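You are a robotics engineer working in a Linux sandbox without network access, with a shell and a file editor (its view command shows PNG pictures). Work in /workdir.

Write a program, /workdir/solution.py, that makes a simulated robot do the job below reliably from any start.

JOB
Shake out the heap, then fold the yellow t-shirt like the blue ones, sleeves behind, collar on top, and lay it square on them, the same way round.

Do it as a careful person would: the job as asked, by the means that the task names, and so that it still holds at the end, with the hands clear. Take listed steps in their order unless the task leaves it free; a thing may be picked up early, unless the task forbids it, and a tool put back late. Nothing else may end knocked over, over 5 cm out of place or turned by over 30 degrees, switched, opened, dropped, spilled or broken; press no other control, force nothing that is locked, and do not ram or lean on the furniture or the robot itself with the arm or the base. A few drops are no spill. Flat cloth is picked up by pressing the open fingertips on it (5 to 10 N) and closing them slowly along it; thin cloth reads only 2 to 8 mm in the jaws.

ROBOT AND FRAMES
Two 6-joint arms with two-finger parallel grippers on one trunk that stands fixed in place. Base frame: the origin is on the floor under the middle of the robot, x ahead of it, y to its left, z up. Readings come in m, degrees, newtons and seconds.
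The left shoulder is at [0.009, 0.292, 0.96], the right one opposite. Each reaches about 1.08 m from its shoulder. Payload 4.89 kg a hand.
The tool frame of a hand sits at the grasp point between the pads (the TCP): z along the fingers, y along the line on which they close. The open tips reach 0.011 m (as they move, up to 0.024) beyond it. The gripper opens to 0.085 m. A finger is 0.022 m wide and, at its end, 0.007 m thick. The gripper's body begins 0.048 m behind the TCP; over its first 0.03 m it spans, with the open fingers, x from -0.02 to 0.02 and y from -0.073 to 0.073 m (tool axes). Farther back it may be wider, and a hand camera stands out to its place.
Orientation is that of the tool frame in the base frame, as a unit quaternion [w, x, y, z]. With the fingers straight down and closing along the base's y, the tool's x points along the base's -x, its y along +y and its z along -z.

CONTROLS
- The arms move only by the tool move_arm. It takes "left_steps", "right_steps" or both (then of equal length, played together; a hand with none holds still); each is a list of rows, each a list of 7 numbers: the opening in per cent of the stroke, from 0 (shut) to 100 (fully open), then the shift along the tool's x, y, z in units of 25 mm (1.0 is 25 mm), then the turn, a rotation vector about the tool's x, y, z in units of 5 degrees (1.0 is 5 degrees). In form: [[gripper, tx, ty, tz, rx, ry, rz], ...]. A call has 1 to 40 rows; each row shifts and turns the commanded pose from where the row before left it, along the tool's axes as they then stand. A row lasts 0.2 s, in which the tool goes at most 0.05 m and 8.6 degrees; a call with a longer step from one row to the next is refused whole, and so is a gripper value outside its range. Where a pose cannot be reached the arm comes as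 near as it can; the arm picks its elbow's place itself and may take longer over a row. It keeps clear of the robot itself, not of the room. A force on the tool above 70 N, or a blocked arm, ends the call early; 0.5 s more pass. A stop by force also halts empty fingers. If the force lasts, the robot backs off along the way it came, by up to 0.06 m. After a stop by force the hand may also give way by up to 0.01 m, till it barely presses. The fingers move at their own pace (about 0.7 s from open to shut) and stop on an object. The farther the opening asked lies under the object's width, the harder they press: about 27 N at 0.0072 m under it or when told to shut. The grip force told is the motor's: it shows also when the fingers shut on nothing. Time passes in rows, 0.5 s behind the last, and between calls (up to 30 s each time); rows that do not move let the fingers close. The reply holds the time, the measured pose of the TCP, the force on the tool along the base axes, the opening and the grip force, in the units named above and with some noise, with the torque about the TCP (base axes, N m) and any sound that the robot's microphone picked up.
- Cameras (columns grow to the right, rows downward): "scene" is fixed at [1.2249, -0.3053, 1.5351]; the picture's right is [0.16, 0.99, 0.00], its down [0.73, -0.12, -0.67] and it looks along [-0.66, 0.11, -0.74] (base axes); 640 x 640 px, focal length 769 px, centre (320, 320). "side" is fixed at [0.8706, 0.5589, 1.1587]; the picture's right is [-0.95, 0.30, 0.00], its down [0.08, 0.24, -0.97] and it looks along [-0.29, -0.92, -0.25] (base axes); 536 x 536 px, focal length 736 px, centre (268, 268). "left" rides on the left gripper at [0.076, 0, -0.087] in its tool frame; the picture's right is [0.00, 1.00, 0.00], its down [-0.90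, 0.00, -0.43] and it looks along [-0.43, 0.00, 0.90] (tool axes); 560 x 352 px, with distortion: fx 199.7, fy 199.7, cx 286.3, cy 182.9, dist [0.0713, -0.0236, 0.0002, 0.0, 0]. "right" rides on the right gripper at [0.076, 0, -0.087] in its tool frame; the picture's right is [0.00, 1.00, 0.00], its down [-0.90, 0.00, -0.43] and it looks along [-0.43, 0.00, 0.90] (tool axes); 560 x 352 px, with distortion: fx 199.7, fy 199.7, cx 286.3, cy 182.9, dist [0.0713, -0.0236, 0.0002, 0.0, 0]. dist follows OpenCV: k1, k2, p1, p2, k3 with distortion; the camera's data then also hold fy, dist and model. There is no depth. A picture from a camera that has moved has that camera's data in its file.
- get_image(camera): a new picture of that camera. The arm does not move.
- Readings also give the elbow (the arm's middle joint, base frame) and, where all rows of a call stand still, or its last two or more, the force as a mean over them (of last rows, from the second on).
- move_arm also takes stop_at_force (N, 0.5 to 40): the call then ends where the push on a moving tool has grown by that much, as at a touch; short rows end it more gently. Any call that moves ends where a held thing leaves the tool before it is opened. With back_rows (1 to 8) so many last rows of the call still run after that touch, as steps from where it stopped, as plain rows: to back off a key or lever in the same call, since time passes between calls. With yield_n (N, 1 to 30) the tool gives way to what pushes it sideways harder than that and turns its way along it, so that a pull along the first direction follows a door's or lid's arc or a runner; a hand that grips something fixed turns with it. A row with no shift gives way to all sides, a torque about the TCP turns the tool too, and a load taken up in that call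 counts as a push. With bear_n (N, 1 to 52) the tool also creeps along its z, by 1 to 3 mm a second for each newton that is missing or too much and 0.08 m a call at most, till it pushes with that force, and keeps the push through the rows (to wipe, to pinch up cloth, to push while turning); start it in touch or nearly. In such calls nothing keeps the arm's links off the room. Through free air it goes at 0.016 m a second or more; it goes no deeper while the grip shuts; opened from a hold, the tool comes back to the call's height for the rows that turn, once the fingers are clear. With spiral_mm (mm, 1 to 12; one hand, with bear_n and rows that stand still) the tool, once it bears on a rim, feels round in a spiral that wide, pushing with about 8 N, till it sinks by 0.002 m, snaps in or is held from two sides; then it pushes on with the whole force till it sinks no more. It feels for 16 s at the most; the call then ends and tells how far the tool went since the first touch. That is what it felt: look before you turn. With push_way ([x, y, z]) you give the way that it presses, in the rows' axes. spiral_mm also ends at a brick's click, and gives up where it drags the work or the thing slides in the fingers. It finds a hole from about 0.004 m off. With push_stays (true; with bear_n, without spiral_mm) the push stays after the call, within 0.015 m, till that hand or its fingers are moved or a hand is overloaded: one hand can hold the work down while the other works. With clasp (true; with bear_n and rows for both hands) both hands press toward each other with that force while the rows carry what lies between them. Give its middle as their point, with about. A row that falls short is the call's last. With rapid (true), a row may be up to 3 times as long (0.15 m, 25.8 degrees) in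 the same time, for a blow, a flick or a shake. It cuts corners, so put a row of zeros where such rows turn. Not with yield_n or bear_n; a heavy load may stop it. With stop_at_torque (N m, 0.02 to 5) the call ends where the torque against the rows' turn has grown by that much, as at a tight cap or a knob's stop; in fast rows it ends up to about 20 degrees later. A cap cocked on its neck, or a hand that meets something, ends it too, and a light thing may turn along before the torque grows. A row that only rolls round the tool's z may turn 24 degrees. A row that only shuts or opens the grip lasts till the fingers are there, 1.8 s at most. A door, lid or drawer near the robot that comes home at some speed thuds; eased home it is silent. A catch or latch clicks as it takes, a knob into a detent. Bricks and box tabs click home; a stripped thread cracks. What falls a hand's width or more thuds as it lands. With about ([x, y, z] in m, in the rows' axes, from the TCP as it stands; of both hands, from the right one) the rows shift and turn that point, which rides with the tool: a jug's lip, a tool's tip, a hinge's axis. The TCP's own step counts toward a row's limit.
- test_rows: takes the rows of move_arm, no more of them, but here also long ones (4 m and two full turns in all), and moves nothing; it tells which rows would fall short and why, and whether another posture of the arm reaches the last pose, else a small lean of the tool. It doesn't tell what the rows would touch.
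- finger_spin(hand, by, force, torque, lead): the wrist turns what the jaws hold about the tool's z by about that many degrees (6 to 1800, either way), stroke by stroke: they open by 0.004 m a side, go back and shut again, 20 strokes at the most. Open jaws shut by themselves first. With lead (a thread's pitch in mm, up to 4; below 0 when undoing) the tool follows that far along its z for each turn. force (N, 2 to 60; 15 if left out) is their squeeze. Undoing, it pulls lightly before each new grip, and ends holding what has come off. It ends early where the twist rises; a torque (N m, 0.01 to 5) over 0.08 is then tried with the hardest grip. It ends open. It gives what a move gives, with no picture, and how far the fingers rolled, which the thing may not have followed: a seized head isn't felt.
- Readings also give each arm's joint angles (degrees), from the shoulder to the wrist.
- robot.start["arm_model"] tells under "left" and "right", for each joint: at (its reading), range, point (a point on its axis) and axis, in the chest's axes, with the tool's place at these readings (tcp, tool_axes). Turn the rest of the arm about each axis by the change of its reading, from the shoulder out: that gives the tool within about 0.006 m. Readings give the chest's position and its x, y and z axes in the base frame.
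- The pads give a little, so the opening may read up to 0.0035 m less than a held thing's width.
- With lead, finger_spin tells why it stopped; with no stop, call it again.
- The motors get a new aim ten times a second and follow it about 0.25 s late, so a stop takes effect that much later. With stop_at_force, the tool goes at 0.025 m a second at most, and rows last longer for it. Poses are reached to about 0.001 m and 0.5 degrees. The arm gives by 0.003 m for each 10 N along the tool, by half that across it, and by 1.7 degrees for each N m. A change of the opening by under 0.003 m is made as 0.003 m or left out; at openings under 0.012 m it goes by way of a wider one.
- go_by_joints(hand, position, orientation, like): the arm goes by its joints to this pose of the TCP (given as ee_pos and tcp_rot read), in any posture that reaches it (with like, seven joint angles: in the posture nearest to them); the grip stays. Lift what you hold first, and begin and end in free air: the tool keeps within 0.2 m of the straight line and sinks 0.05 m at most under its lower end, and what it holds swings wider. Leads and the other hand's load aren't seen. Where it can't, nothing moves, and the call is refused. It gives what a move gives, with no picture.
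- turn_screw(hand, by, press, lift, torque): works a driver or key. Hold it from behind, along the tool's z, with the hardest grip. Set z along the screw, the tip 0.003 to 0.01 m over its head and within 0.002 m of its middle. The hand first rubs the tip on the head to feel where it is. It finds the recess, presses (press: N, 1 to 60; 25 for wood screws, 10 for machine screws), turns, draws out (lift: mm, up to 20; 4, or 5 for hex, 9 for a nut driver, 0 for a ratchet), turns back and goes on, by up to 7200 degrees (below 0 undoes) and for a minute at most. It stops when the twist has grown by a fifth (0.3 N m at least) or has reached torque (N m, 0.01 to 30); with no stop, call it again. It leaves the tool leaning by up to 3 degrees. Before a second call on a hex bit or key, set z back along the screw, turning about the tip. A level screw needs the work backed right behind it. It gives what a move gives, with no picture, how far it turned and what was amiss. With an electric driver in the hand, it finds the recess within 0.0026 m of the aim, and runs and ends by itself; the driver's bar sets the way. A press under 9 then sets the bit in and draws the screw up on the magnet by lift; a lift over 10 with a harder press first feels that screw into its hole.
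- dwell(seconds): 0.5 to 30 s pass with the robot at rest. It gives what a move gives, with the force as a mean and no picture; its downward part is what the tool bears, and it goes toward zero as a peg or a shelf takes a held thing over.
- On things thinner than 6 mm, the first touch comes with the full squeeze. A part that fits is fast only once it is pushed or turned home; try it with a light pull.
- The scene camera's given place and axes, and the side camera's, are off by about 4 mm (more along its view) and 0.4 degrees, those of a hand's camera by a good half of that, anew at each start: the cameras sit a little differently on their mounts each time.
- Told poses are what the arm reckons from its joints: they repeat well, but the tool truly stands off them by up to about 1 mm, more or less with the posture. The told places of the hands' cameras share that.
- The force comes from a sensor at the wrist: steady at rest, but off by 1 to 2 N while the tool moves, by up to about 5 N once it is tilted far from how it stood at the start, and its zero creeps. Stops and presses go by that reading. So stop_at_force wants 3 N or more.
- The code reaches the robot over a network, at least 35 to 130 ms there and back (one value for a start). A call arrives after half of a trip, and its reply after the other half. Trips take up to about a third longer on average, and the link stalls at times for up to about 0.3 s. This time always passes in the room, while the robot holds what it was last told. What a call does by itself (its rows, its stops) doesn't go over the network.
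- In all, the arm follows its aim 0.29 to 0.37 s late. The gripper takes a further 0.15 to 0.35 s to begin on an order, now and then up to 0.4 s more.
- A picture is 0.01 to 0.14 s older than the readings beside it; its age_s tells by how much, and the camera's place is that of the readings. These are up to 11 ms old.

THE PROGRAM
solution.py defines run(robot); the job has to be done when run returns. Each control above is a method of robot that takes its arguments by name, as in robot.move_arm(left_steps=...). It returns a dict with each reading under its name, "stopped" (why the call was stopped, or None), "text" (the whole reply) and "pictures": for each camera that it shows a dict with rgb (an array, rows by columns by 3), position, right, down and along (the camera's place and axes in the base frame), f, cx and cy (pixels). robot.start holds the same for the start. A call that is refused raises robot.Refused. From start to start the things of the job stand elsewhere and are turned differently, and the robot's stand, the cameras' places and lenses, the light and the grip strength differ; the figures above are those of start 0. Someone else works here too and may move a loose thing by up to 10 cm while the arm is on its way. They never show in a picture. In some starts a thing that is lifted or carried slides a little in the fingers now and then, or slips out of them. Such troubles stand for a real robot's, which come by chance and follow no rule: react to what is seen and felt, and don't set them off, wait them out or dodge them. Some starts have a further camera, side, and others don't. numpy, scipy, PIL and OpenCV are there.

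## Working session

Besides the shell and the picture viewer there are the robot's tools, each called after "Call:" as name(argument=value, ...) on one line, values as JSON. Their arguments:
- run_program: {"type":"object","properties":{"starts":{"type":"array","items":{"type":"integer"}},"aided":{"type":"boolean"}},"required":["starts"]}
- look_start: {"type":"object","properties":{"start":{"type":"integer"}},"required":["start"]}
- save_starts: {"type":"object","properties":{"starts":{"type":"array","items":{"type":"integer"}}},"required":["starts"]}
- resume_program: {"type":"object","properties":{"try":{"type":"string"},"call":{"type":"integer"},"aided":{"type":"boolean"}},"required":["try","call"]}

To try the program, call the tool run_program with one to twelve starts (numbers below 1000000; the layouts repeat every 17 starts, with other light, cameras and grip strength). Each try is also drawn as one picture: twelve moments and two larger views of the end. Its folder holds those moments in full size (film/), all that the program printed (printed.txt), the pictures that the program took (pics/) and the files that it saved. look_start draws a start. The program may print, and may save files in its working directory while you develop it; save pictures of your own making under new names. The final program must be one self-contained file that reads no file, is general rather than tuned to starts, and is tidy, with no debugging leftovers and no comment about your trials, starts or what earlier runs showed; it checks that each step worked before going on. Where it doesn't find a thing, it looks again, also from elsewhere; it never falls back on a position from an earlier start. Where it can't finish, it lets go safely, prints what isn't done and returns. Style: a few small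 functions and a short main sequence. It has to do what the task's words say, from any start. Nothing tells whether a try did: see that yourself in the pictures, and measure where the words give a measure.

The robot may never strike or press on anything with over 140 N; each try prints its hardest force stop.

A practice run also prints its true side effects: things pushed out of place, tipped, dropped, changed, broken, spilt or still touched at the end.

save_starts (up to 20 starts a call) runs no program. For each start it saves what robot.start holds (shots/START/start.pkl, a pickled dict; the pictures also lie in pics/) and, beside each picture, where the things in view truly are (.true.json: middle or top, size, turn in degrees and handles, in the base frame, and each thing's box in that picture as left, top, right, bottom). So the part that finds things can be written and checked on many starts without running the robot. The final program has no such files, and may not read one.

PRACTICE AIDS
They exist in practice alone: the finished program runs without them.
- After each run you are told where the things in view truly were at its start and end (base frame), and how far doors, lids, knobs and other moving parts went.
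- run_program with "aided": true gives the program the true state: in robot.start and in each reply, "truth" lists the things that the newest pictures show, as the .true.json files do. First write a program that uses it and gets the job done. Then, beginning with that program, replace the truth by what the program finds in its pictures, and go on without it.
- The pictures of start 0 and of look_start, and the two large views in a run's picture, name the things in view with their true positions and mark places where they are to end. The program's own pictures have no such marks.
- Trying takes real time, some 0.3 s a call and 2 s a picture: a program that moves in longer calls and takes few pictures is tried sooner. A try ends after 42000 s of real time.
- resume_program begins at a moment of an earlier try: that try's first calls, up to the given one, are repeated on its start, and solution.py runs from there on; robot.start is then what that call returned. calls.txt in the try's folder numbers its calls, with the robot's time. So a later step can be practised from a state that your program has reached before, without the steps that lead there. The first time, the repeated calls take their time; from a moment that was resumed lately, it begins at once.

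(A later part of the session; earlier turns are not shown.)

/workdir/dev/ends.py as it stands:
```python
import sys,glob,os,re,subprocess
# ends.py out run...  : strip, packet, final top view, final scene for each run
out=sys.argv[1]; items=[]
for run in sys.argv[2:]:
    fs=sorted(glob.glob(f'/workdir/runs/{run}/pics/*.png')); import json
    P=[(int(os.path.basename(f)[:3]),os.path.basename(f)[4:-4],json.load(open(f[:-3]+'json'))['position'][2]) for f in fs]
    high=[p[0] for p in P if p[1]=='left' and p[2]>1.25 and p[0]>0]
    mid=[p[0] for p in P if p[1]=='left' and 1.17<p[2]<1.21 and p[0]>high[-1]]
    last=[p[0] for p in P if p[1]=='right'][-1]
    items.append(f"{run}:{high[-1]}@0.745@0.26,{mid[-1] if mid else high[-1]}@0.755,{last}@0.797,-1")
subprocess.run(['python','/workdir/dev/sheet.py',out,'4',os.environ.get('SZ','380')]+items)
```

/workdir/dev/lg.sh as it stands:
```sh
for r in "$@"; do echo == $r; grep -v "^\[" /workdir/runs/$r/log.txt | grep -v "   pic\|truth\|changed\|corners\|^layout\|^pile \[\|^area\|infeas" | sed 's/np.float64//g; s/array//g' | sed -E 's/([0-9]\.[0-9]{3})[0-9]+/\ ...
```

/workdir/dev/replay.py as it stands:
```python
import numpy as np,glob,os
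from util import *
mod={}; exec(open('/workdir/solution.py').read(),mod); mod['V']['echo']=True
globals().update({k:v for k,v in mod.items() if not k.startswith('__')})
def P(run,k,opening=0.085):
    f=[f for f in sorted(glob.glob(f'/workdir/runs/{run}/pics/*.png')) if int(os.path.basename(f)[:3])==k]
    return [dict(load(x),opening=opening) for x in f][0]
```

```bash
cd /workdir/dev; SZ=400 python ends.py /tmp/e1.png 022_start609289 022_start338891 022_start510114 022_start625036; SZ=400 python ends.py /tmp/e2.png 022_start362429 022_start669719 022_start84727 022_start594288;  SZ=400 python ends.py /tmp/e3.png 022_start890038 022_start787467 022_start802782 022_start476423; python packets.py 022 | cut -c1-200; for r in ../runs/022_*; do r=$(basename $r); echo -n "$r L$(( ${r#*start} % 17 )) "; bash lg.sh $r | grep "^-1/0\|missed" | tr '\n' ' '; grep "^off" ../runs/$r/printed.txt | sed 's/.*size//' | tr '\n' ' '; echo; done; grep -h "^layout" ../runs/022_*/log.txt | cut -c1-60
```

```text
022_start338891 L13 y0.31 strip   1.1 hem   2.7 top  -7.5 w0.162 | packet   2.6 fold  -2.8 foldside -0.007 w0.163 | final w0.175 fold-axis  -3.4 | grips ['4.0', '1.3'] ['-89', '91'] [0.02, 0.02]
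022_start362429 L 6 y0.43 strip  -1.6 hem  -2.0 top  -1.2 w0.172 | packet  -1.1 fold   0.6 foldside -0.007 w0.175 | final w0.176 fold-axis   1.0 | grips ['3.6', '3.9'] ['-92', '88'] [0.04, 0.04]
022_start476423 L15 y0.19 strip  -0.8 hem   0.4 top  -2.9 w0.172 | packet  -1.5 fold  -0.0 foldside -0.008 w0.171 | final w0.181 fold-axis  -0.6 | grips ['3.1', '3.7'] ['-91', '89'] [0.04, 0.04]
022_start510114 L12 y0.54 strip   0.6 hem  -0.2 top   1.0 w0.172 | packet   0.4 fold   1.8 foldside -0.010 w0.170 | final w0.189 fold-axis   3.1 | grips ['4.0', '2.5'] ['-89', '111'] [0.19, 0.05]
022_start594288 L 2 y0.42 strip   2.2 hem   1.6 top   0.7 w0.171 | packet  -1.5 fold   1.0 foldside -0.002 w0.174 | final w0.190 fold-axis   5.7 | grips ['5.3', '5.7'] ['-88', '92'] [0.04, 0.04]
022_start609289 L 9 y0.43 strip  -2.8 hem   1.8 top  -2.6 w0.169 | packet  -4.0 fold  -2.2 foldside  0.001 w0.172 | final w0.191 fold-axis   8.1 | grips ['3.2', '6.0'] ['-93', '87'] [0.04, 0.04]
022_start625036 L14 y0.42 strip  -2.4 hem  -0.7 top  -2.9 w0.170 | packet   0.8 fold   2.9 foldside -0.016 w0.174 | final w0.185 fold-axis  -3.2 | grips ['3.9', '4.3'] ['-92', '98'] [0.03, 0.03]
022_start669719 L 4 y0.33 strip  -4.3 hem  -6.5 top  -4.0 w0.169 | packet  -4.1 fold  -4.8 foldside  0.005 w0.172 | final w0.177 fold-axis  -3.0 | grips ['4.3', '4.9'] ['-104', '86'] [0.02, 0.02]
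022_start787467 L10 y0.21 strip  -2.2 hem  -0.6 top  -3.6 w0.166 | packet  -0.5 fold   0.0 foldside  0.002 w0.174 | final w0.182 fold-axis  -2.1 | grips ['4.1', '6.8'] ['-92', '88'] [0.03, 0.03]
022_start802782 L 8 y0.46 strip  -2.5 hem   2.6 top  -2.3 w0.169 | packet   1.6 fold   2.7 foldside -0.012 w0.172 | final w0.187 fold-axis   1.8 | grips ['4.6', '5.9'] ['-93', '87'] [0.1, 0.08]
022_start84727 L16 y0.56 strip  -1.6 hem  -2.4 top  -2.5 w0.171 | packet   2.0 fold   1.6 foldside -0.006 w0.172 | final w0.204 fold-axis   7.9 | grips ['5.6', '2.3'] ['-92', '118'] [0.25, 0.06]
022_start890038 L 3 y0.42 strip  -4.6 hem  -0.0 top  -2.6 w0.164 | packet  -4.3 fold  -3.7 foldside  0.003 w0.166 | final w0.165 fold-axis   1.2 | grips ['3.5', '6.4'] ['-95', '85'] [0.04, 0.04]
022_start338891 L13 -1/0.3:0.118 -1/0.022:0.034 -1/0.38:0.005 -1/0.3:0.004 -1/0.022:0.000 1/0.3:0.130 1/0.022:0.056 1/0.38:-0.032 1/0.3:-0.029 1/0.022:-0.012  missed the fingers shut on nothing  0.226 0.176 fill 0.887 
022_start362429 L6 -1/0.3:0.112 -1/0.022:0.031 -1/0.38:-0.007 -1/0.3:-0.004 -1/0.022:-0.015 1/0.3:0.109 1/0.022:0.073 1/0.38:-0.014 1/0.3:-0.009 1/0.022:-0.018   0.215 0.177 fill 0.943 
022_start476423 L15 -1/0.3:0.141 -1/0.022:0.058 -1/0.38:-0.003 -1/0.3:0.000 -1/0.022:-0.000 1/0.3:0.128 1/0.022:0.068 1/0.38:-0.005 1/0.3:-0.011 1/0.022:-0.005   0.216 0.181 fill 0.935 
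022_start510114 L12 -1/0.3:0.141 -1/0.022:0.059 -1/0.38:-0.001 -1/0.3:-0.000 -1/0.022:0.004 1/0.3:0.114 1/0.022:0.068 1/0.38:-0.019 1/0.3:-0.013 1/0.022:-0.006  missed the fingers shut on nothing missed the fingers shut on nothing  0.214 0.189 fill 0.894 
022_start594288 L2 -1/0.3:0.142 -1/0.022:0.061 -1/0.38:-0.001 -1/0.3:-0.002 -1/0.022:-0.007 1/0.3:0.118 1/0.022:0.069 1/0.38:-0.014 1/0.3:-0.014 1/0.022:-0.007   0.225 0.184 fill 0.928 
022_start609289 L9 -1/0.3:0.150 -1/0.022:0.060 -1/0.38:-0.008 -1/0.3:-0.005 -1/0.022:0.005 1/0.3:0.109 1/0.022:0.079 1/0.38:-0.007 1/0.3:-0.006 1/0.022:-0.003   0.22 0.18 fill 0.922 
022_start625036 L14 -1/0.3:0.130 -1/0.022:0.046 -1/0.38:-0.010 -1/0.3:-0.007 -1/0.022:-0.013 1/0.3:0.109 1/0.022:0.069 1/0.38:-0.002 1/0.3:-0.004 1/0.022:-0.012   0.219 0.183 fill 0.942 
022_start669719 L4 -1/0.3:0.139 -1/0.022:0.031 -1/0.38:-0.001 -1/0.3:0.004 -1/0.022:0.002 1/0.3:0.118 1/0.022:0.081 1/0.38:-0.014 1/0.3:-0.013 1/0.022:-0.015   0.219 0.177 fill 0.934 
022_start787467 L10 -1/0.3:0.134 -1/0.022:0.063 -1/0.38:-0.018 -1/0.3:-0.006 -1/0.022:-0.023 1/0.3:0.101 1/0.022:0.064 1/0.38:-0.004 1/0.3:-0.007 1/0.022:-0.010   0.232 0.183 fill 0.893 
022_start802782 L8 -1/0.3:0.114 -1/0.022:0.055 -1/0.38:-0.020 -1/0.3:-0.016 -1/0.022:-0.003 1/0.3:0.094 1/0.022:0.06 1/0.38:-0.011 1/0.3:-0.012 1/0.022:-0.008   0.227 0.187 fill 0.923 
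022_start84727 L16 -1/0.3:0.124 -1/0.022:0.069 -1/0.38:-0.008 -1/0.3:-0.009 -1/0.022:-0.007 1/0.3:0.098 1/0.022:0.049 1/0.38:-0.009 1/0.3:-0.009 1/0.022:-0.009   0.22 0.207 fill 0.89 
022_start890038 L3 -1/0.3:0.135 -1/0.022:0.066 -1/0.38:-0.004 -1/0.3:-0.000 -1/0.022:-0.007 1/0.3:0.123 1/0.022:0.081 1/0.38:-0.008 1/0.3:-0.006 1/0.022:-0.011   0.215 0.168 fill 0.918 
layout 13 {'arc': (0.5, 0.62)} [0.762, 0.063, 0.444, -0.026]
layout 6 {'arc': (0.5, 0.62)} [0.821, 0.125, 0.511, 0.086] [
layout 15 {'arc': (0.62, 0.5)} [0.859, -0.207, 0.5, -0.195] 
layout 12 {'arc': (0.5, 0.62)} [0.717, 0.096, 0.518, 0.242] 
layout 9 {'arc': (0.5, 0.62)} [0.677, -0.077, 0, 0] [0.676, 
layout 9 {'arc': (0.5, 0.62)} [0.676, -0.035, 0, 0] [0.676, 
layout 14 {'arc': (0.5, 0.62)} [0.742, 0.003, 0.469, 0.05] [
layout 4 {'arc': (0.5, 0.62)} [0.762, -0.004, 0.469, -0.022]
layout 10 {'arc': (0.62, 0.5)} [0.816, -0.246, 0.478, -0.235
layout 8 {'arc': (0.62, 0.5)} [0.743, 0.08, 0.526, 0.113] [0
layout 16 {'arc': (0.62, 0.5)} [0.824, 0.18, 0.56, 0.264] [0
layout 3 {'arc': (0.62, 0.5)} [0.758, -0.036, 0.497, 0.073] 
```

View /tmp/e1.png

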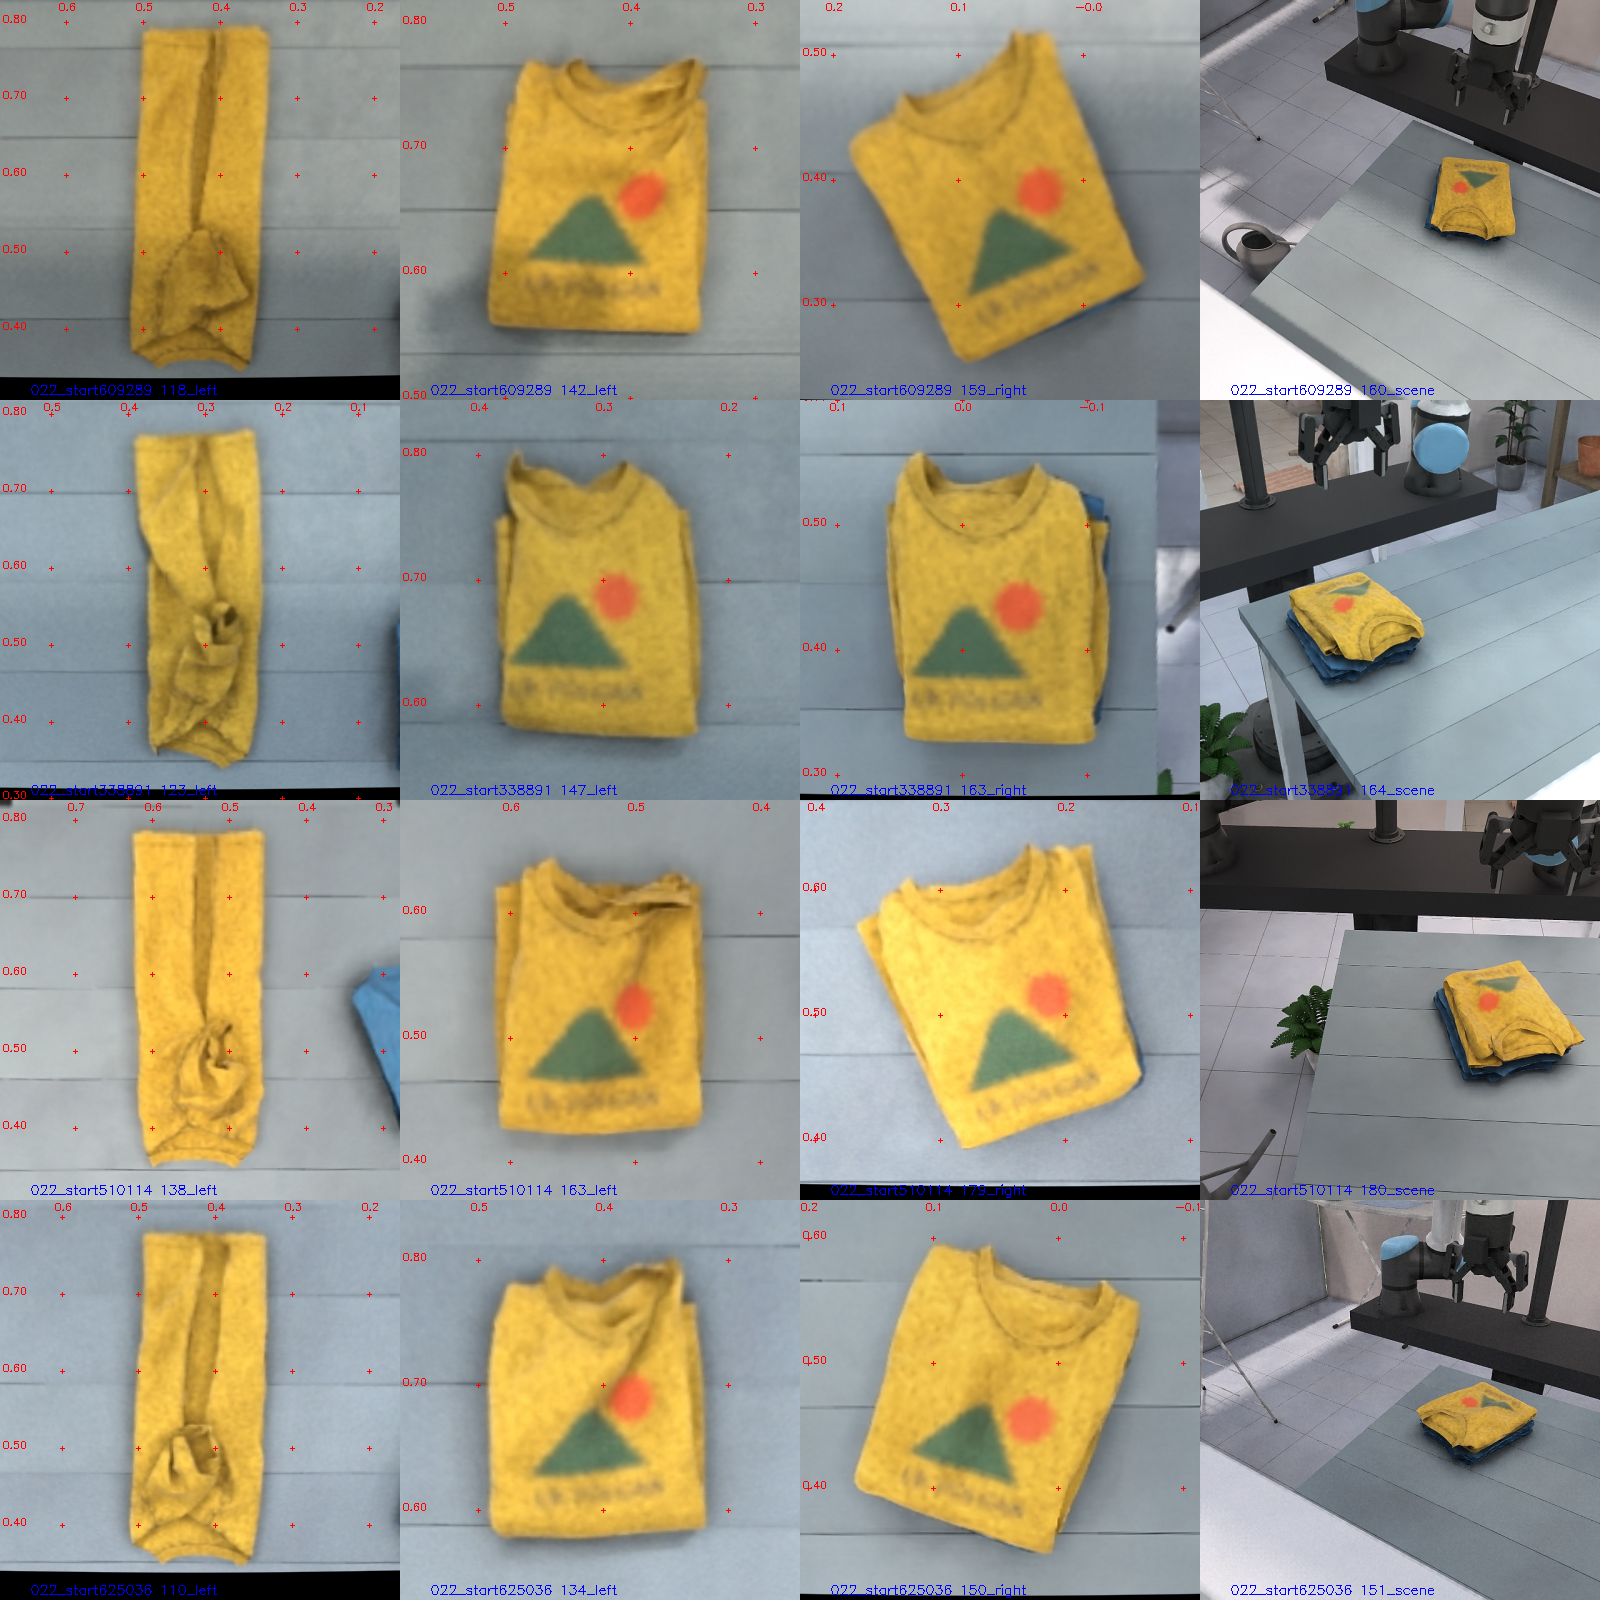

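View /tmp/e2.png

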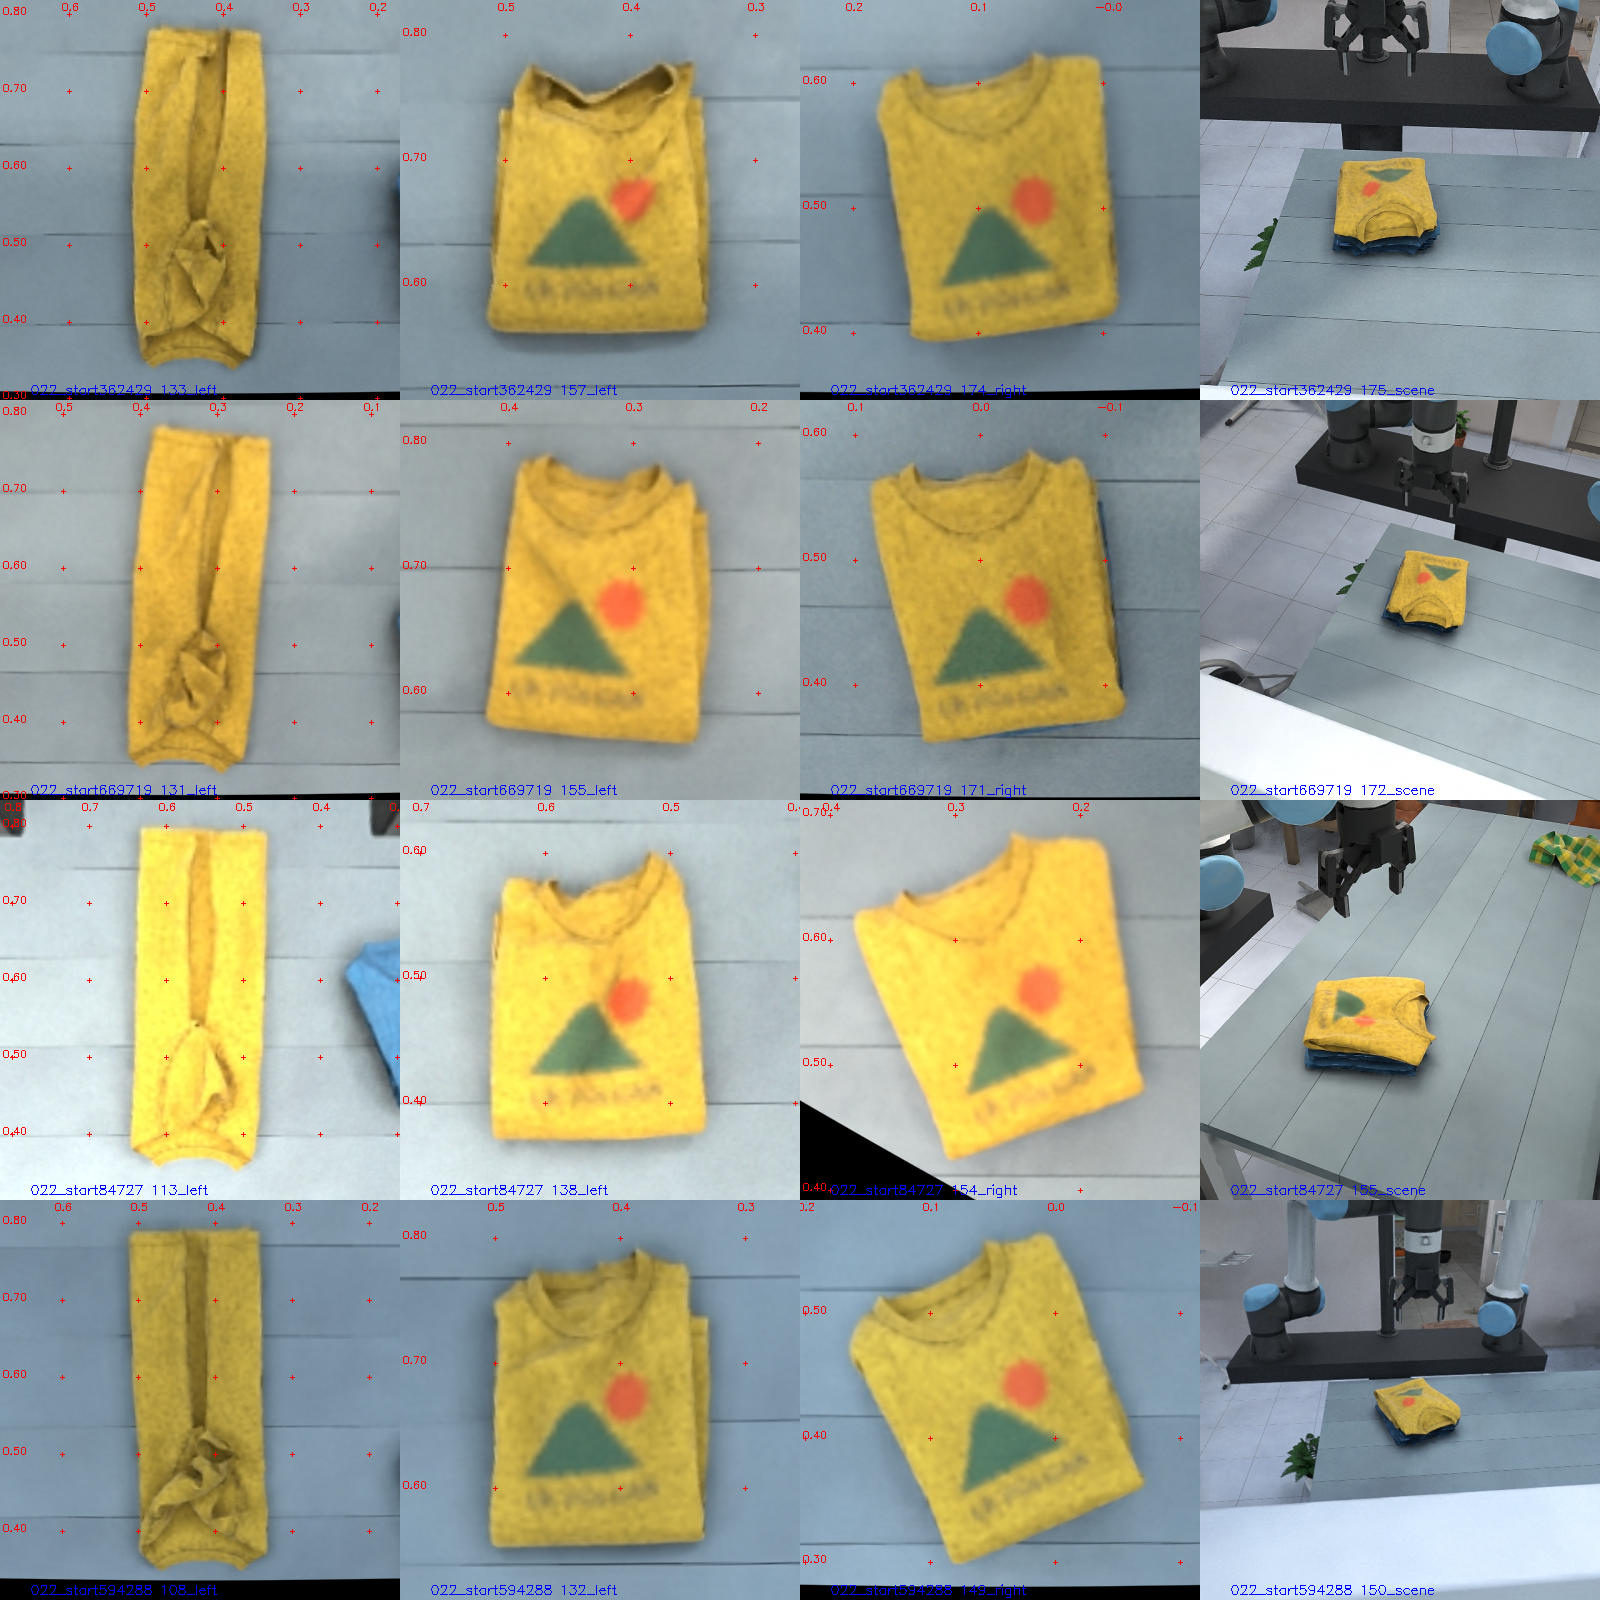

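View /tmp/e3.png

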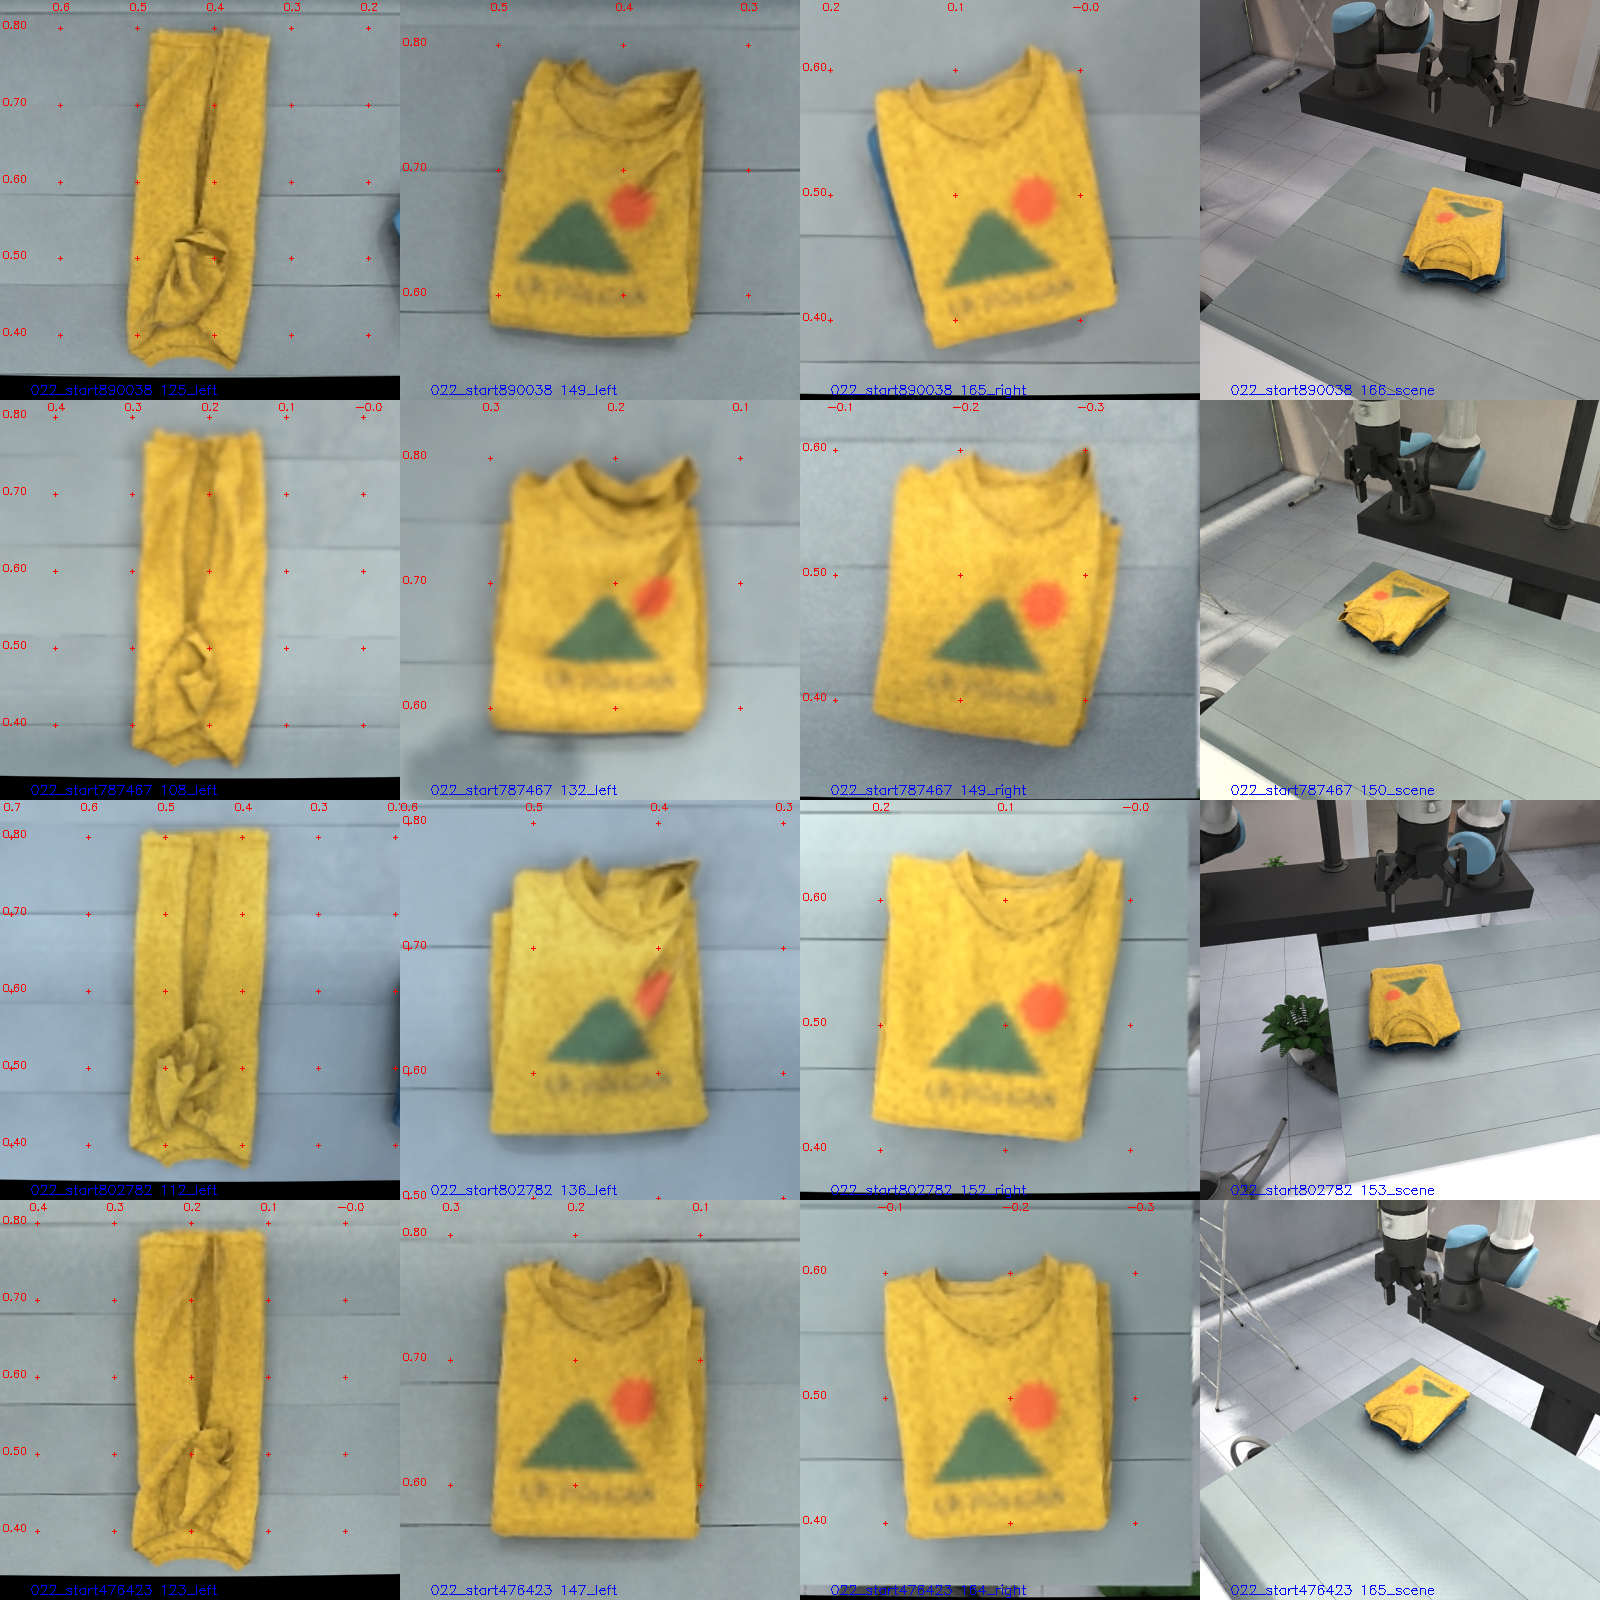

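```bash
cd /workdir/dev; sed -n '/^band/,$p' ../runs/022_start84727/log.txt | grep -v "   changed\|truth" | sed 's/ F\[[^]]*\]//g' | cut -c1-170; echo; sed -n '/^band/,$p' ../runs/022_start510114/log.txt | grep -v "   changed\|truth" | cut -c1-200 | head -32; sed -n '/^band/,$p' ../runs/022_start84727/log.txt | grep truth | awk '!s[$0]++' | cut -c1-220; ls ../runs/022_start84727/film ../runs/022_start84727/pics | grep -v json | tr '\n' ' '
```

```text
band {'middle': array([0.58 , 0.557]), 'along': array([ 1.   , -0.028]), 'length': np.float64(0.4371005648827849), 'width': np.float64(0.171296016885308), 'widths': array
[ 3925s  161.2] 20r l:[0.379, 0.635, 0.822] y-92 l[6, 0] w53.1 r:[0.373, 0.489, 0.823] y118 l[-2, 16] w53.1 
[ 3950s  163.1]  4r l:[0.379, 0.635, 0.744] y-92 l[6, 0] w53.1 r:[0.374, 0.49, 0.745] y118 l[-2, 16] w53.1 
[ 4033s  165.1]  6r l:[0.403, 0.635, 0.744] y-92 l[6, 0] w5.6 r:[0.394, 0.502, 0.745] y118 l[-2, 16] w2.3 
top limit 0.5549999999999998 excess 0.25389945078860077 pull 0.05907851336762704
[ 4148s  168.0]  9r l:[0.344, 0.636, 0.942] y-92 l[0, 0] w2.3 r:[0.336, 0.504, 0.94] y118 l[-4, 22] w2.3 
[ 4238s  170.6]  9r l:[0.375, 0.635, 0.91] y-92 l[0, 0] w2.3 r:[0.365, 0.503, 0.909] y118 l[0, 18] w2.0 
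[ 4268s  171.5]  1r l:[0.38, 0.629, 0.906] y-92 l[0, 0] w2.3 r:[0.371, 0.497, 0.907] y118 l[0, 18] w2.0 
hem seen from [0.375 0.563] middle [0.562 0.559] askew 0.011 lead 0.0016
[ 4341s  173.6]  4r l:[0.468, 0.627, 0.841] y-92 l[0, 0] w2.3 r:[0.457, 0.495, 0.842] y118 l[12, 18] w2.0 
hem seen from [0.462 0.562] middle [0.56  0.559] askew 0.007 lead 0.0016
[ 4398s  175.3]  2r l:[0.526, 0.626, 0.828] y-92 l[0, 0] w2.3 r:[0.515, 0.495, 0.83] y118 l[12, 24] w2.3 
hem seen from [0.52 0.56] middle [0.559 0.559] askew 0.001 lead None
[ 4475s  177.2]  4r l:[0.557, 0.625, 0.758] y-92 l[0, 0] w2.3 r:[0.546, 0.493, 0.758] y118 l[18, 24] w2.3 
[ 4563s  179.4]  7r l:[0.588, 0.624, 0.816] y-92 l[0, 0] w22.4 r:[0.577, 0.493, 0.817] y118 l[18, 30] w22.4 
[ 4605s  184.2] 20r l:[0.451, 0.799, 1.099] y0 l[0, 0] w85.1 r:[0.594, 0.23, 1.043] y-30 l[-3, 4] w85.1 
pile [0.554 0.261] [0.926 0.379] 0.2137377668619156 0.1798721660375595
[ 4616s  188.0] 14r l:[0.516, 0.562, 1.074] y-0 l[-2, 0] w85.1 r:[0.452, -0.35, 1.1] y0 l[0, 0] w85.1 
packet {'middle': array([0.481, 0.561]), 'along': array([0.999, 0.035]), 'length': np.float64(0.2234586722943423), 'width': np.float64(0.1720123698013975), 'widths': arra
[ 4629s  193.1] 20r l:[0.384, 0.622, 0.823] y-88 l[6, 0] w38.0 r:[0.384, 0.496, 0.826] y112 l[0, 16] w38.0 
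[ 4668s  195.1]  4r l:[0.384, 0.622, 0.746] y-88 l[6, 0] w38.0 r:[0.387, 0.495, 0.749] y112 l[0, 16] w38.3 
[ 4782s  197.0]  6r l:[0.401, 0.623, 0.748] y-88 l[6, 0] w6.3 r:[0.402, 0.504, 0.749] y112 l[0, 16] w6.9 
[ 4918s  199.4]  8r l:[0.501, 0.625, 1.023] y-88 l[0, 0] w5.9 r:[0.502, 0.506, 1.023] y112 l[12, 36] w6.3 
[ 5086s  202.4]  7r l:[0.679, 0.382, 1.014] y-68 l[0, 0] w5.9 r:[0.723, 0.272, 1.013] y132 l[12, 18] w6.3 
pile now (array([ 0.01 , -0.005]), np.float64(-0.44057655334472656), 0.2074387480020523, 0.19219711017608643)
[ 5290s  206.2]  8r l:[0.562, 0.335, 0.913] y-68 l[0, 0] w5.9 r:[0.604, 0.222, 0.913] y132 l[-2, 4] w6.3 
[ 5377s  208.3]  7r l:[0.463, 0.293, 0.798] y-68 l[0, 0] w5.9 r:[0.505, 0.181, 0.8] y132 l[-6, 0] w6.3 
[ 5440s  210.5]  7r l:[0.434, 0.283, 0.858] y-68 l[0, 0] w30.0 r:[0.476, 0.169, 0.859] y132 l[-6, 0] w30.4 
[ 5452s  215.5] 21r l:[0.452, 0.8, 1.099] y0 l[0, 0] w85.1 r:[0.587, 0.229, 1.043] y-30 l[-2, 3] w84.8 

band {'middle': array([0.568, 0.538]), 'along': array([1.   , 0.019]), 'length': np.float64(0.4441276823612923), 'width': np.float64(0.17120233144223418), 'widths': array([0.162, 0.162, 0.162, 0.166, 
[ 3792s  158.5] 19r l:[0.358, 0.605, 0.822] y-89 l[6, 0] w52.0 F[-0.6, 0.9, 0.8] r:[0.364, 0.459, 0.825] y121 l[-3, 16] w52.0 F[0.9, 0.1, 1.0] 
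[ 3851s  161.3]  4r l:[0.358, 0.605, 0.742] y-89 l[6, 0] w52.0 F[-0.8, 0.6, 1.4] r:[0.36, 0.459, 0.746] y121 l[-3, 16] w52.0 F[0.3, 0.2, 1.5] 
[ 3961s  164.0]  6r l:[0.382, 0.605, 0.744] y-89 l[6, 0] w3.2 F[0.2, -0.1, 5.9] r:[0.38, 0.472, 0.745] y121 l[-3, 16] w0.0 F[-0.5, -0.2, 4.8] 
[ 4113s  168.0]  7r l:[0.382, 0.605, 0.801] y-89 l[6, 0] w40.5 F[-1.1, 0.8, 0.0] r:[0.379, 0.472, 0.803] y121 l[-3, 16] w40.0 F[0.6, 0.2, -0.2] 
missed the fingers shut on nothing
[ 4118s  169.3]  3r l:[0.382, 0.605, 0.838] y-89 l[6, 0] w40.5 F[-0.9, 0.2, 0.2] r:[0.379, 0.472, 0.839] y121 l[-3, 16] w40.0 F[0.5, 0.4, 1.0] 
[ 4129s  173.9] 19r l:[0.54, 0.544, 1.185] y0 l[-2, 0] w85.3 F[-0.5, 0.3, 1.1] r:[0.447, -0.349, 1.099] y0 l[0, 0] w85.3 F[0.1, -0.2, 0.2] 
band {'middle': array([0.57 , 0.539]), 'along': array([1.   , 0.011]), 'length': np.float64(0.4362244423203827), 'width': np.float64(0.17127352627409814), 'widths': array([0.166, 0.164, 0.164, 0.166, 
[ 4143s  179.0] 19r l:[0.368, 0.608, 0.822] y-89 l[6, 0] w51.2 F[-0.3, 0.6, 1.3] r:[0.37, 0.467, 0.825] y111 l[0, 16] w51.2 F[0.8, 0.0, 1.1] 
[ 4166s  180.8]  4r l:[0.368, 0.608, 0.742] y-89 l[6, 0] w51.2 F[-1.0, -0.3, -0.1] r:[0.369, 0.468, 0.746] y111 l[0, 16] w51.2 F[0.7, 0.6, 1.3] 
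[ 4271s  183.5]  6r l:[0.391, 0.608, 0.744] y-89 l[6, 0] w3.2 F[-2.3, 0.0, 6.9] r:[0.391, 0.477, 0.745] y111 l[0, 16] w0.0 F[-1.2, 0.6, 3.3] 
[ 4408s  187.4]  7r l:[0.391, 0.608, 0.801] y-89 l[6, 0] w40.5 F[-0.9, 0.7, -0.6] r:[0.39, 0.477, 0.803] y111 l[0, 16] w40.0 F[0.3, 0.1, 0.2] 
missed the fingers shut on nothing
[ 4416s  188.7]  3r l:[0.391, 0.607, 0.838] y-89 l[6, 0] w40.5 F[-0.8, 0.6, 0.2] r:[0.391, 0.477, 0.839] y111 l[0, 16] w40.0 F[0.2, -0.1, 0.4] 
[ 4427s  193.4] 19r l:[0.539, 0.545, 1.184] y0 l[-2, 0] w85.3 F[-0.4, 0.7, 0.0] r:[0.447, -0.35, 1.099] y0 l[0, 0] w85.3 F[0.7, 0.2, 0.0] 
band {'middle': array([0.572, 0.539]), 'along': array([1.  , 0.01]), 'length': np.float64(0.4323058554097006), 'width': np.float64(0.17157196886013293), 'widths': array([0.166, 0.166, 0.162, 0.166, 0.
[ 4443s  199.2] 19r l:[0.373, 0.61, 0.822] y-89 l[6, 0] w49.3 F[-0.9, -0.4, 0.6] r:[0.375, 0.47, 0.825] y111 l[0, 16] w49.3 F[0.6, 0.1, 0.7] 
[ 4493s  202.0]  4r l:[0.373, 0.61, 0.743] y-89 l[6, 0] w49.3 F[-0.9, 1.5, 1.0] r:[0.371, 0.47, 0.745] y111 l[0, 16] w49.3 F[0.8, 0.3, 1.0] 
[ 4565s  203.9]  6r l:[0.395, 0.61, 0.744] y-89 l[6, 0] w4.0 F[-2.9, 0.3, 5.9] r:[0.391, 0.479, 0.745] y111 l[0, 16] w2.5 F[-0.6, 0.1, 3.0] 
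top limit 0.6049999999999999 excess 0.19276862194108568 pull 0.0535224108605295
[ 4672s  206.8]  9r l:[0.341, 0.609, 0.914] y-89 l[0, 0] w3.5 F[-0.6, 0.5, -0.4] r:[0.338, 0.478, 0.913] y111 l[0, 18] w2.5 F[1.0, 0.9, 0.4] 
[ 4750s  209.1]  8r l:[0.372, 0.61, 0.858] y-89 l[0, -6] w3.5 F[-0.3, 0.6, 0.1] r:[0.368, 0.478, 0.858] y111 l[0, 12] w2.5 F[0.4, 0.1, 0.4] 
[ 4826s  211.3]  3r l:[0.426, 0.604, 0.823] y-89 l[0, 0] w3.5 F[-0.5, 0.0, 0.7] r:[0.423, 0.471, 0.822] y111 l[0, 12] w2.5 F[-0.2, 0.6, 0.6] 
hem seen from [0.425 0.538] middle [0.629 0.53 ] askew -0.007 lead -0.0071
[ 4911s  213.4]  4r l:[0.527, 0.594, 0.834] y-89 l[0, 0] w3.5 F[-1.1, 0.3, 0.3] r:[0.529, 0.462, 0.834] y111 l[12, 18] w2.5 F[-0.2, 0.1, 0.2] 
hem seen from [0.529 0.529] middle [0.623 0.529] askew -0.003 lead 0.0088
[ 4974s  214.9]  2r l:[0.585, 0.594, 0.829] y-89 l[0, 0] w3.5 F[-0.8, 0.7, 0.3] r:[0.58, 0.463, 0.828] y111 l[12, 24] w2.5 F[0.7, 0.3, 0.6] 
hem seen from [0.583 0.529] middle [0.629 0.531] askew 0.001 lead None
[ 5064s  216.8]  4r l:[0.614, 0.596, 0.758] y-89 l[0, 0] w4.0 F[-1.0, 0.9, 1.6] r:[0.609, 0.464, 0.757] y111 l[12, 30] w2.5 F[0.1, -0.1, 2.5] 
[ 5193s  219.9]  7r l:[0.638, 0.596, 0.817] y-89 l[0, 0] w22.0 F[-0.5, 0.7, -0.2] r:[0.633, 0.465, 0.817] y111 l[12, 36] w22.5 F[0.0, -0.1, 1.6] 
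[ 5205s  224.6] 19r l:[0.45, 0.799, 1.1] y0 l[0, 0] w85.3 F[-0.5, -0.2, 1.1] r:[0.554, 0.208, 1.041] y-30 l[-3, 4] w85.3 F[0.8, 0.2, 0.2] 
   truth left {'centre': [0.568, 0.561, 0.749], 'top_z': 0.788, 'own_corners': [[0.786, 0.566, 0.755], [0.79, 0.544, 0.758], [0.486, 0.567, 0.755], [0.445, 0.534, 0.764]], 'lies_open': 0.49, 'neck': [0.37, 0.563, 0.742]}
   truth right {'centre': [0.568, 0.561, 0.749], 'top_z': 0.788, 'own_corners': [[0.786, 0.566, 0.755], [0.79, 0.544, 0.758], [0.486, 0.567, 0.755], [0.445, 0.534, 0.764]], 'lies_open': 0.49, 'neck': [0.37, 0.563, 0.742]
   truth left {'centre': [0.401, 0.568, 0.785], 'top_z': 0.922, 'own_corners': [[0.546, 0.573, 0.755], [0.55, 0.55, 0.758], [0.396, 0.586, 0.797], [0.433, 0.608, 0.775]], 'lies_open': 0.27, 'neck': [0.355, 0.562, 0.908]}
   truth right {'centre': [0.401, 0.568, 0.785], 'top_z': 0.922, 'own_corners': [[0.546, 0.573, 0.755], [0.55, 0.55, 0.758], [0.396, 0.586, 0.797], [0.433, 0.609, 0.775]], 'lies_open': 0.27, 'neck': [0.355, 0.562, 0.908]
   truth left {'centre': [0.427, 0.567, 0.767], 'top_z': 0.855, 'own_corners': [[0.546, 0.573, 0.755], [0.55, 0.55, 0.758], [0.414, 0.575, 0.765], [0.431, 0.61, 0.757]], 'lies_open': 0.26, 'neck': [0.446, 0.56, 0.847]}
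   truth right {'centre': [0.427, 0.567, 0.767], 'top_z': 0.855, 'own_corners': [[0.546, 0.573, 0.755], [0.55, 0.55, 0.758], [0.414, 0.575, 0.765], [0.431, 0.61, 0.757]], 'lies_open': 0.26, 'neck': [0.446, 0.56, 0.846]}
   truth left {'centre': [0.458, 0.567, 0.764], 'top_z': 0.843, 'own_corners': [[0.547, 0.574, 0.755], [0.55, 0.55, 0.758], [0.459, 0.577, 0.762], [0.449, 0.61, 0.749]], 'lies_open': 0.22, 'neck': [0.505, 0.559, 0.835]}
   truth right {'centre': [0.458, 0.567, 0.764], 'top_z': 0.843, 'own_corners': [[0.547, 0.574, 0.755], [0.55, 0.55, 0.758], [0.459, 0.577, 0.762], [0.449, 0.61, 0.749]], 'lies_open': 0.22, 'neck': [0.505, 0.559, 0.835]}
   truth right {'centre': [0.47, 0.567, 0.756], 'top_z': 0.784, 'own_corners': [[0.547, 0.577, 0.755], [0.553, 0.557, 0.755], [0.465, 0.576, 0.762], [0.45, 0.609, 0.748]], 'lies_open': 0.24, 'neck': [0.579, 0.56, 0.745]}
   truth left {'centre': [0.47, 0.567, 0.756], 'top_z': 0.784, 'own_corners': [[0.547, 0.577, 0.755], [0.553, 0.557, 0.755], [0.465, 0.576, 0.762], [0.45, 0.609, 0.748]], 'lies_open': 0.24, 'neck': [0.579, 0.56, 0.745]}
   truth left {'centre': [0.713, 0.327, 0.934], 'top_z': 1.035, 'own_corners': [[0.698, 0.335, 0.841], [0.742, 0.283, 0.833], [0.707, 0.33, 0.885], [0.678, 0.365, 0.945]], 'lies_open': 0.1, 'neck': [0.745, 0.323, 0.831]}
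   truth right {'centre': [0.713, 0.327, 0.934], 'top_z': 1.035, 'own_corners': [[0.698, 0.335, 0.841], [0.741, 0.283, 0.833], [0.707, 0.33, 0.885], [0.678, 0.365, 0.945]], 'lies_open': 0.1, 'neck': [0.745, 0.323, 0.83]}
   truth right {'centre': [0.554, 0.262, 0.795], 'top_z': 0.818, 'own_corners': [[0.618, 0.304, 0.803], [0.666, 0.244, 0.79], [0.607, 0.288, 0.798], [0.522, 0.301, 0.791]], 'lies_open': 0.27, 'neck': [0.653, 0.295, 0.784
   truth scene {'centre': [0.554, 0.262, 0.795], 'top_z': 0.818, 'own_corners': [[0.618, 0.304, 0.803], [0.666, 0.244, 0.79], [0.607, 0.288, 0.798], [0.522, 0.301, 0.791]], 'lies_open': 0.27, 'neck': [0.653, 0.295, 0.784
../runs/022_start84727/film: 00_0s.png 01_20s.png 02_35s.png 03_55s.png 04_75s.png 05_87s.png 06_105s.png 07_118s.png 08_141s.png 09_171s.png 10_195s.png 11_216s.png  ../runs/022_start84727/pics: 000_left.png 000_right.png 000_scene.png 000_side.png 002_left.png 003_right.png 006_right.png 008_left.png 011_left.png 013_left.png 014_right.png 017_left.png 018_right.png 033_left.png 035_left.png 036_right.png 050_left.png 053_left.png 055_left.png 063_left.png 066_left.png 073_left.png 076_left.png 078_left.png 080_left.png 082_left.png 090_left.png 092_left.png 100_left.png 102_left.png 104_left.png 106_left.png 113_left.png 116_left.png 117_right.png 124_left.png 125_right.png 127_left.png 128_right.png 130_left.png 131_right.png 136_right.png 138_left.png 140_left.png 141_right.png 147_left.png 148_right.png 154_right.png 155_scene.png 
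```

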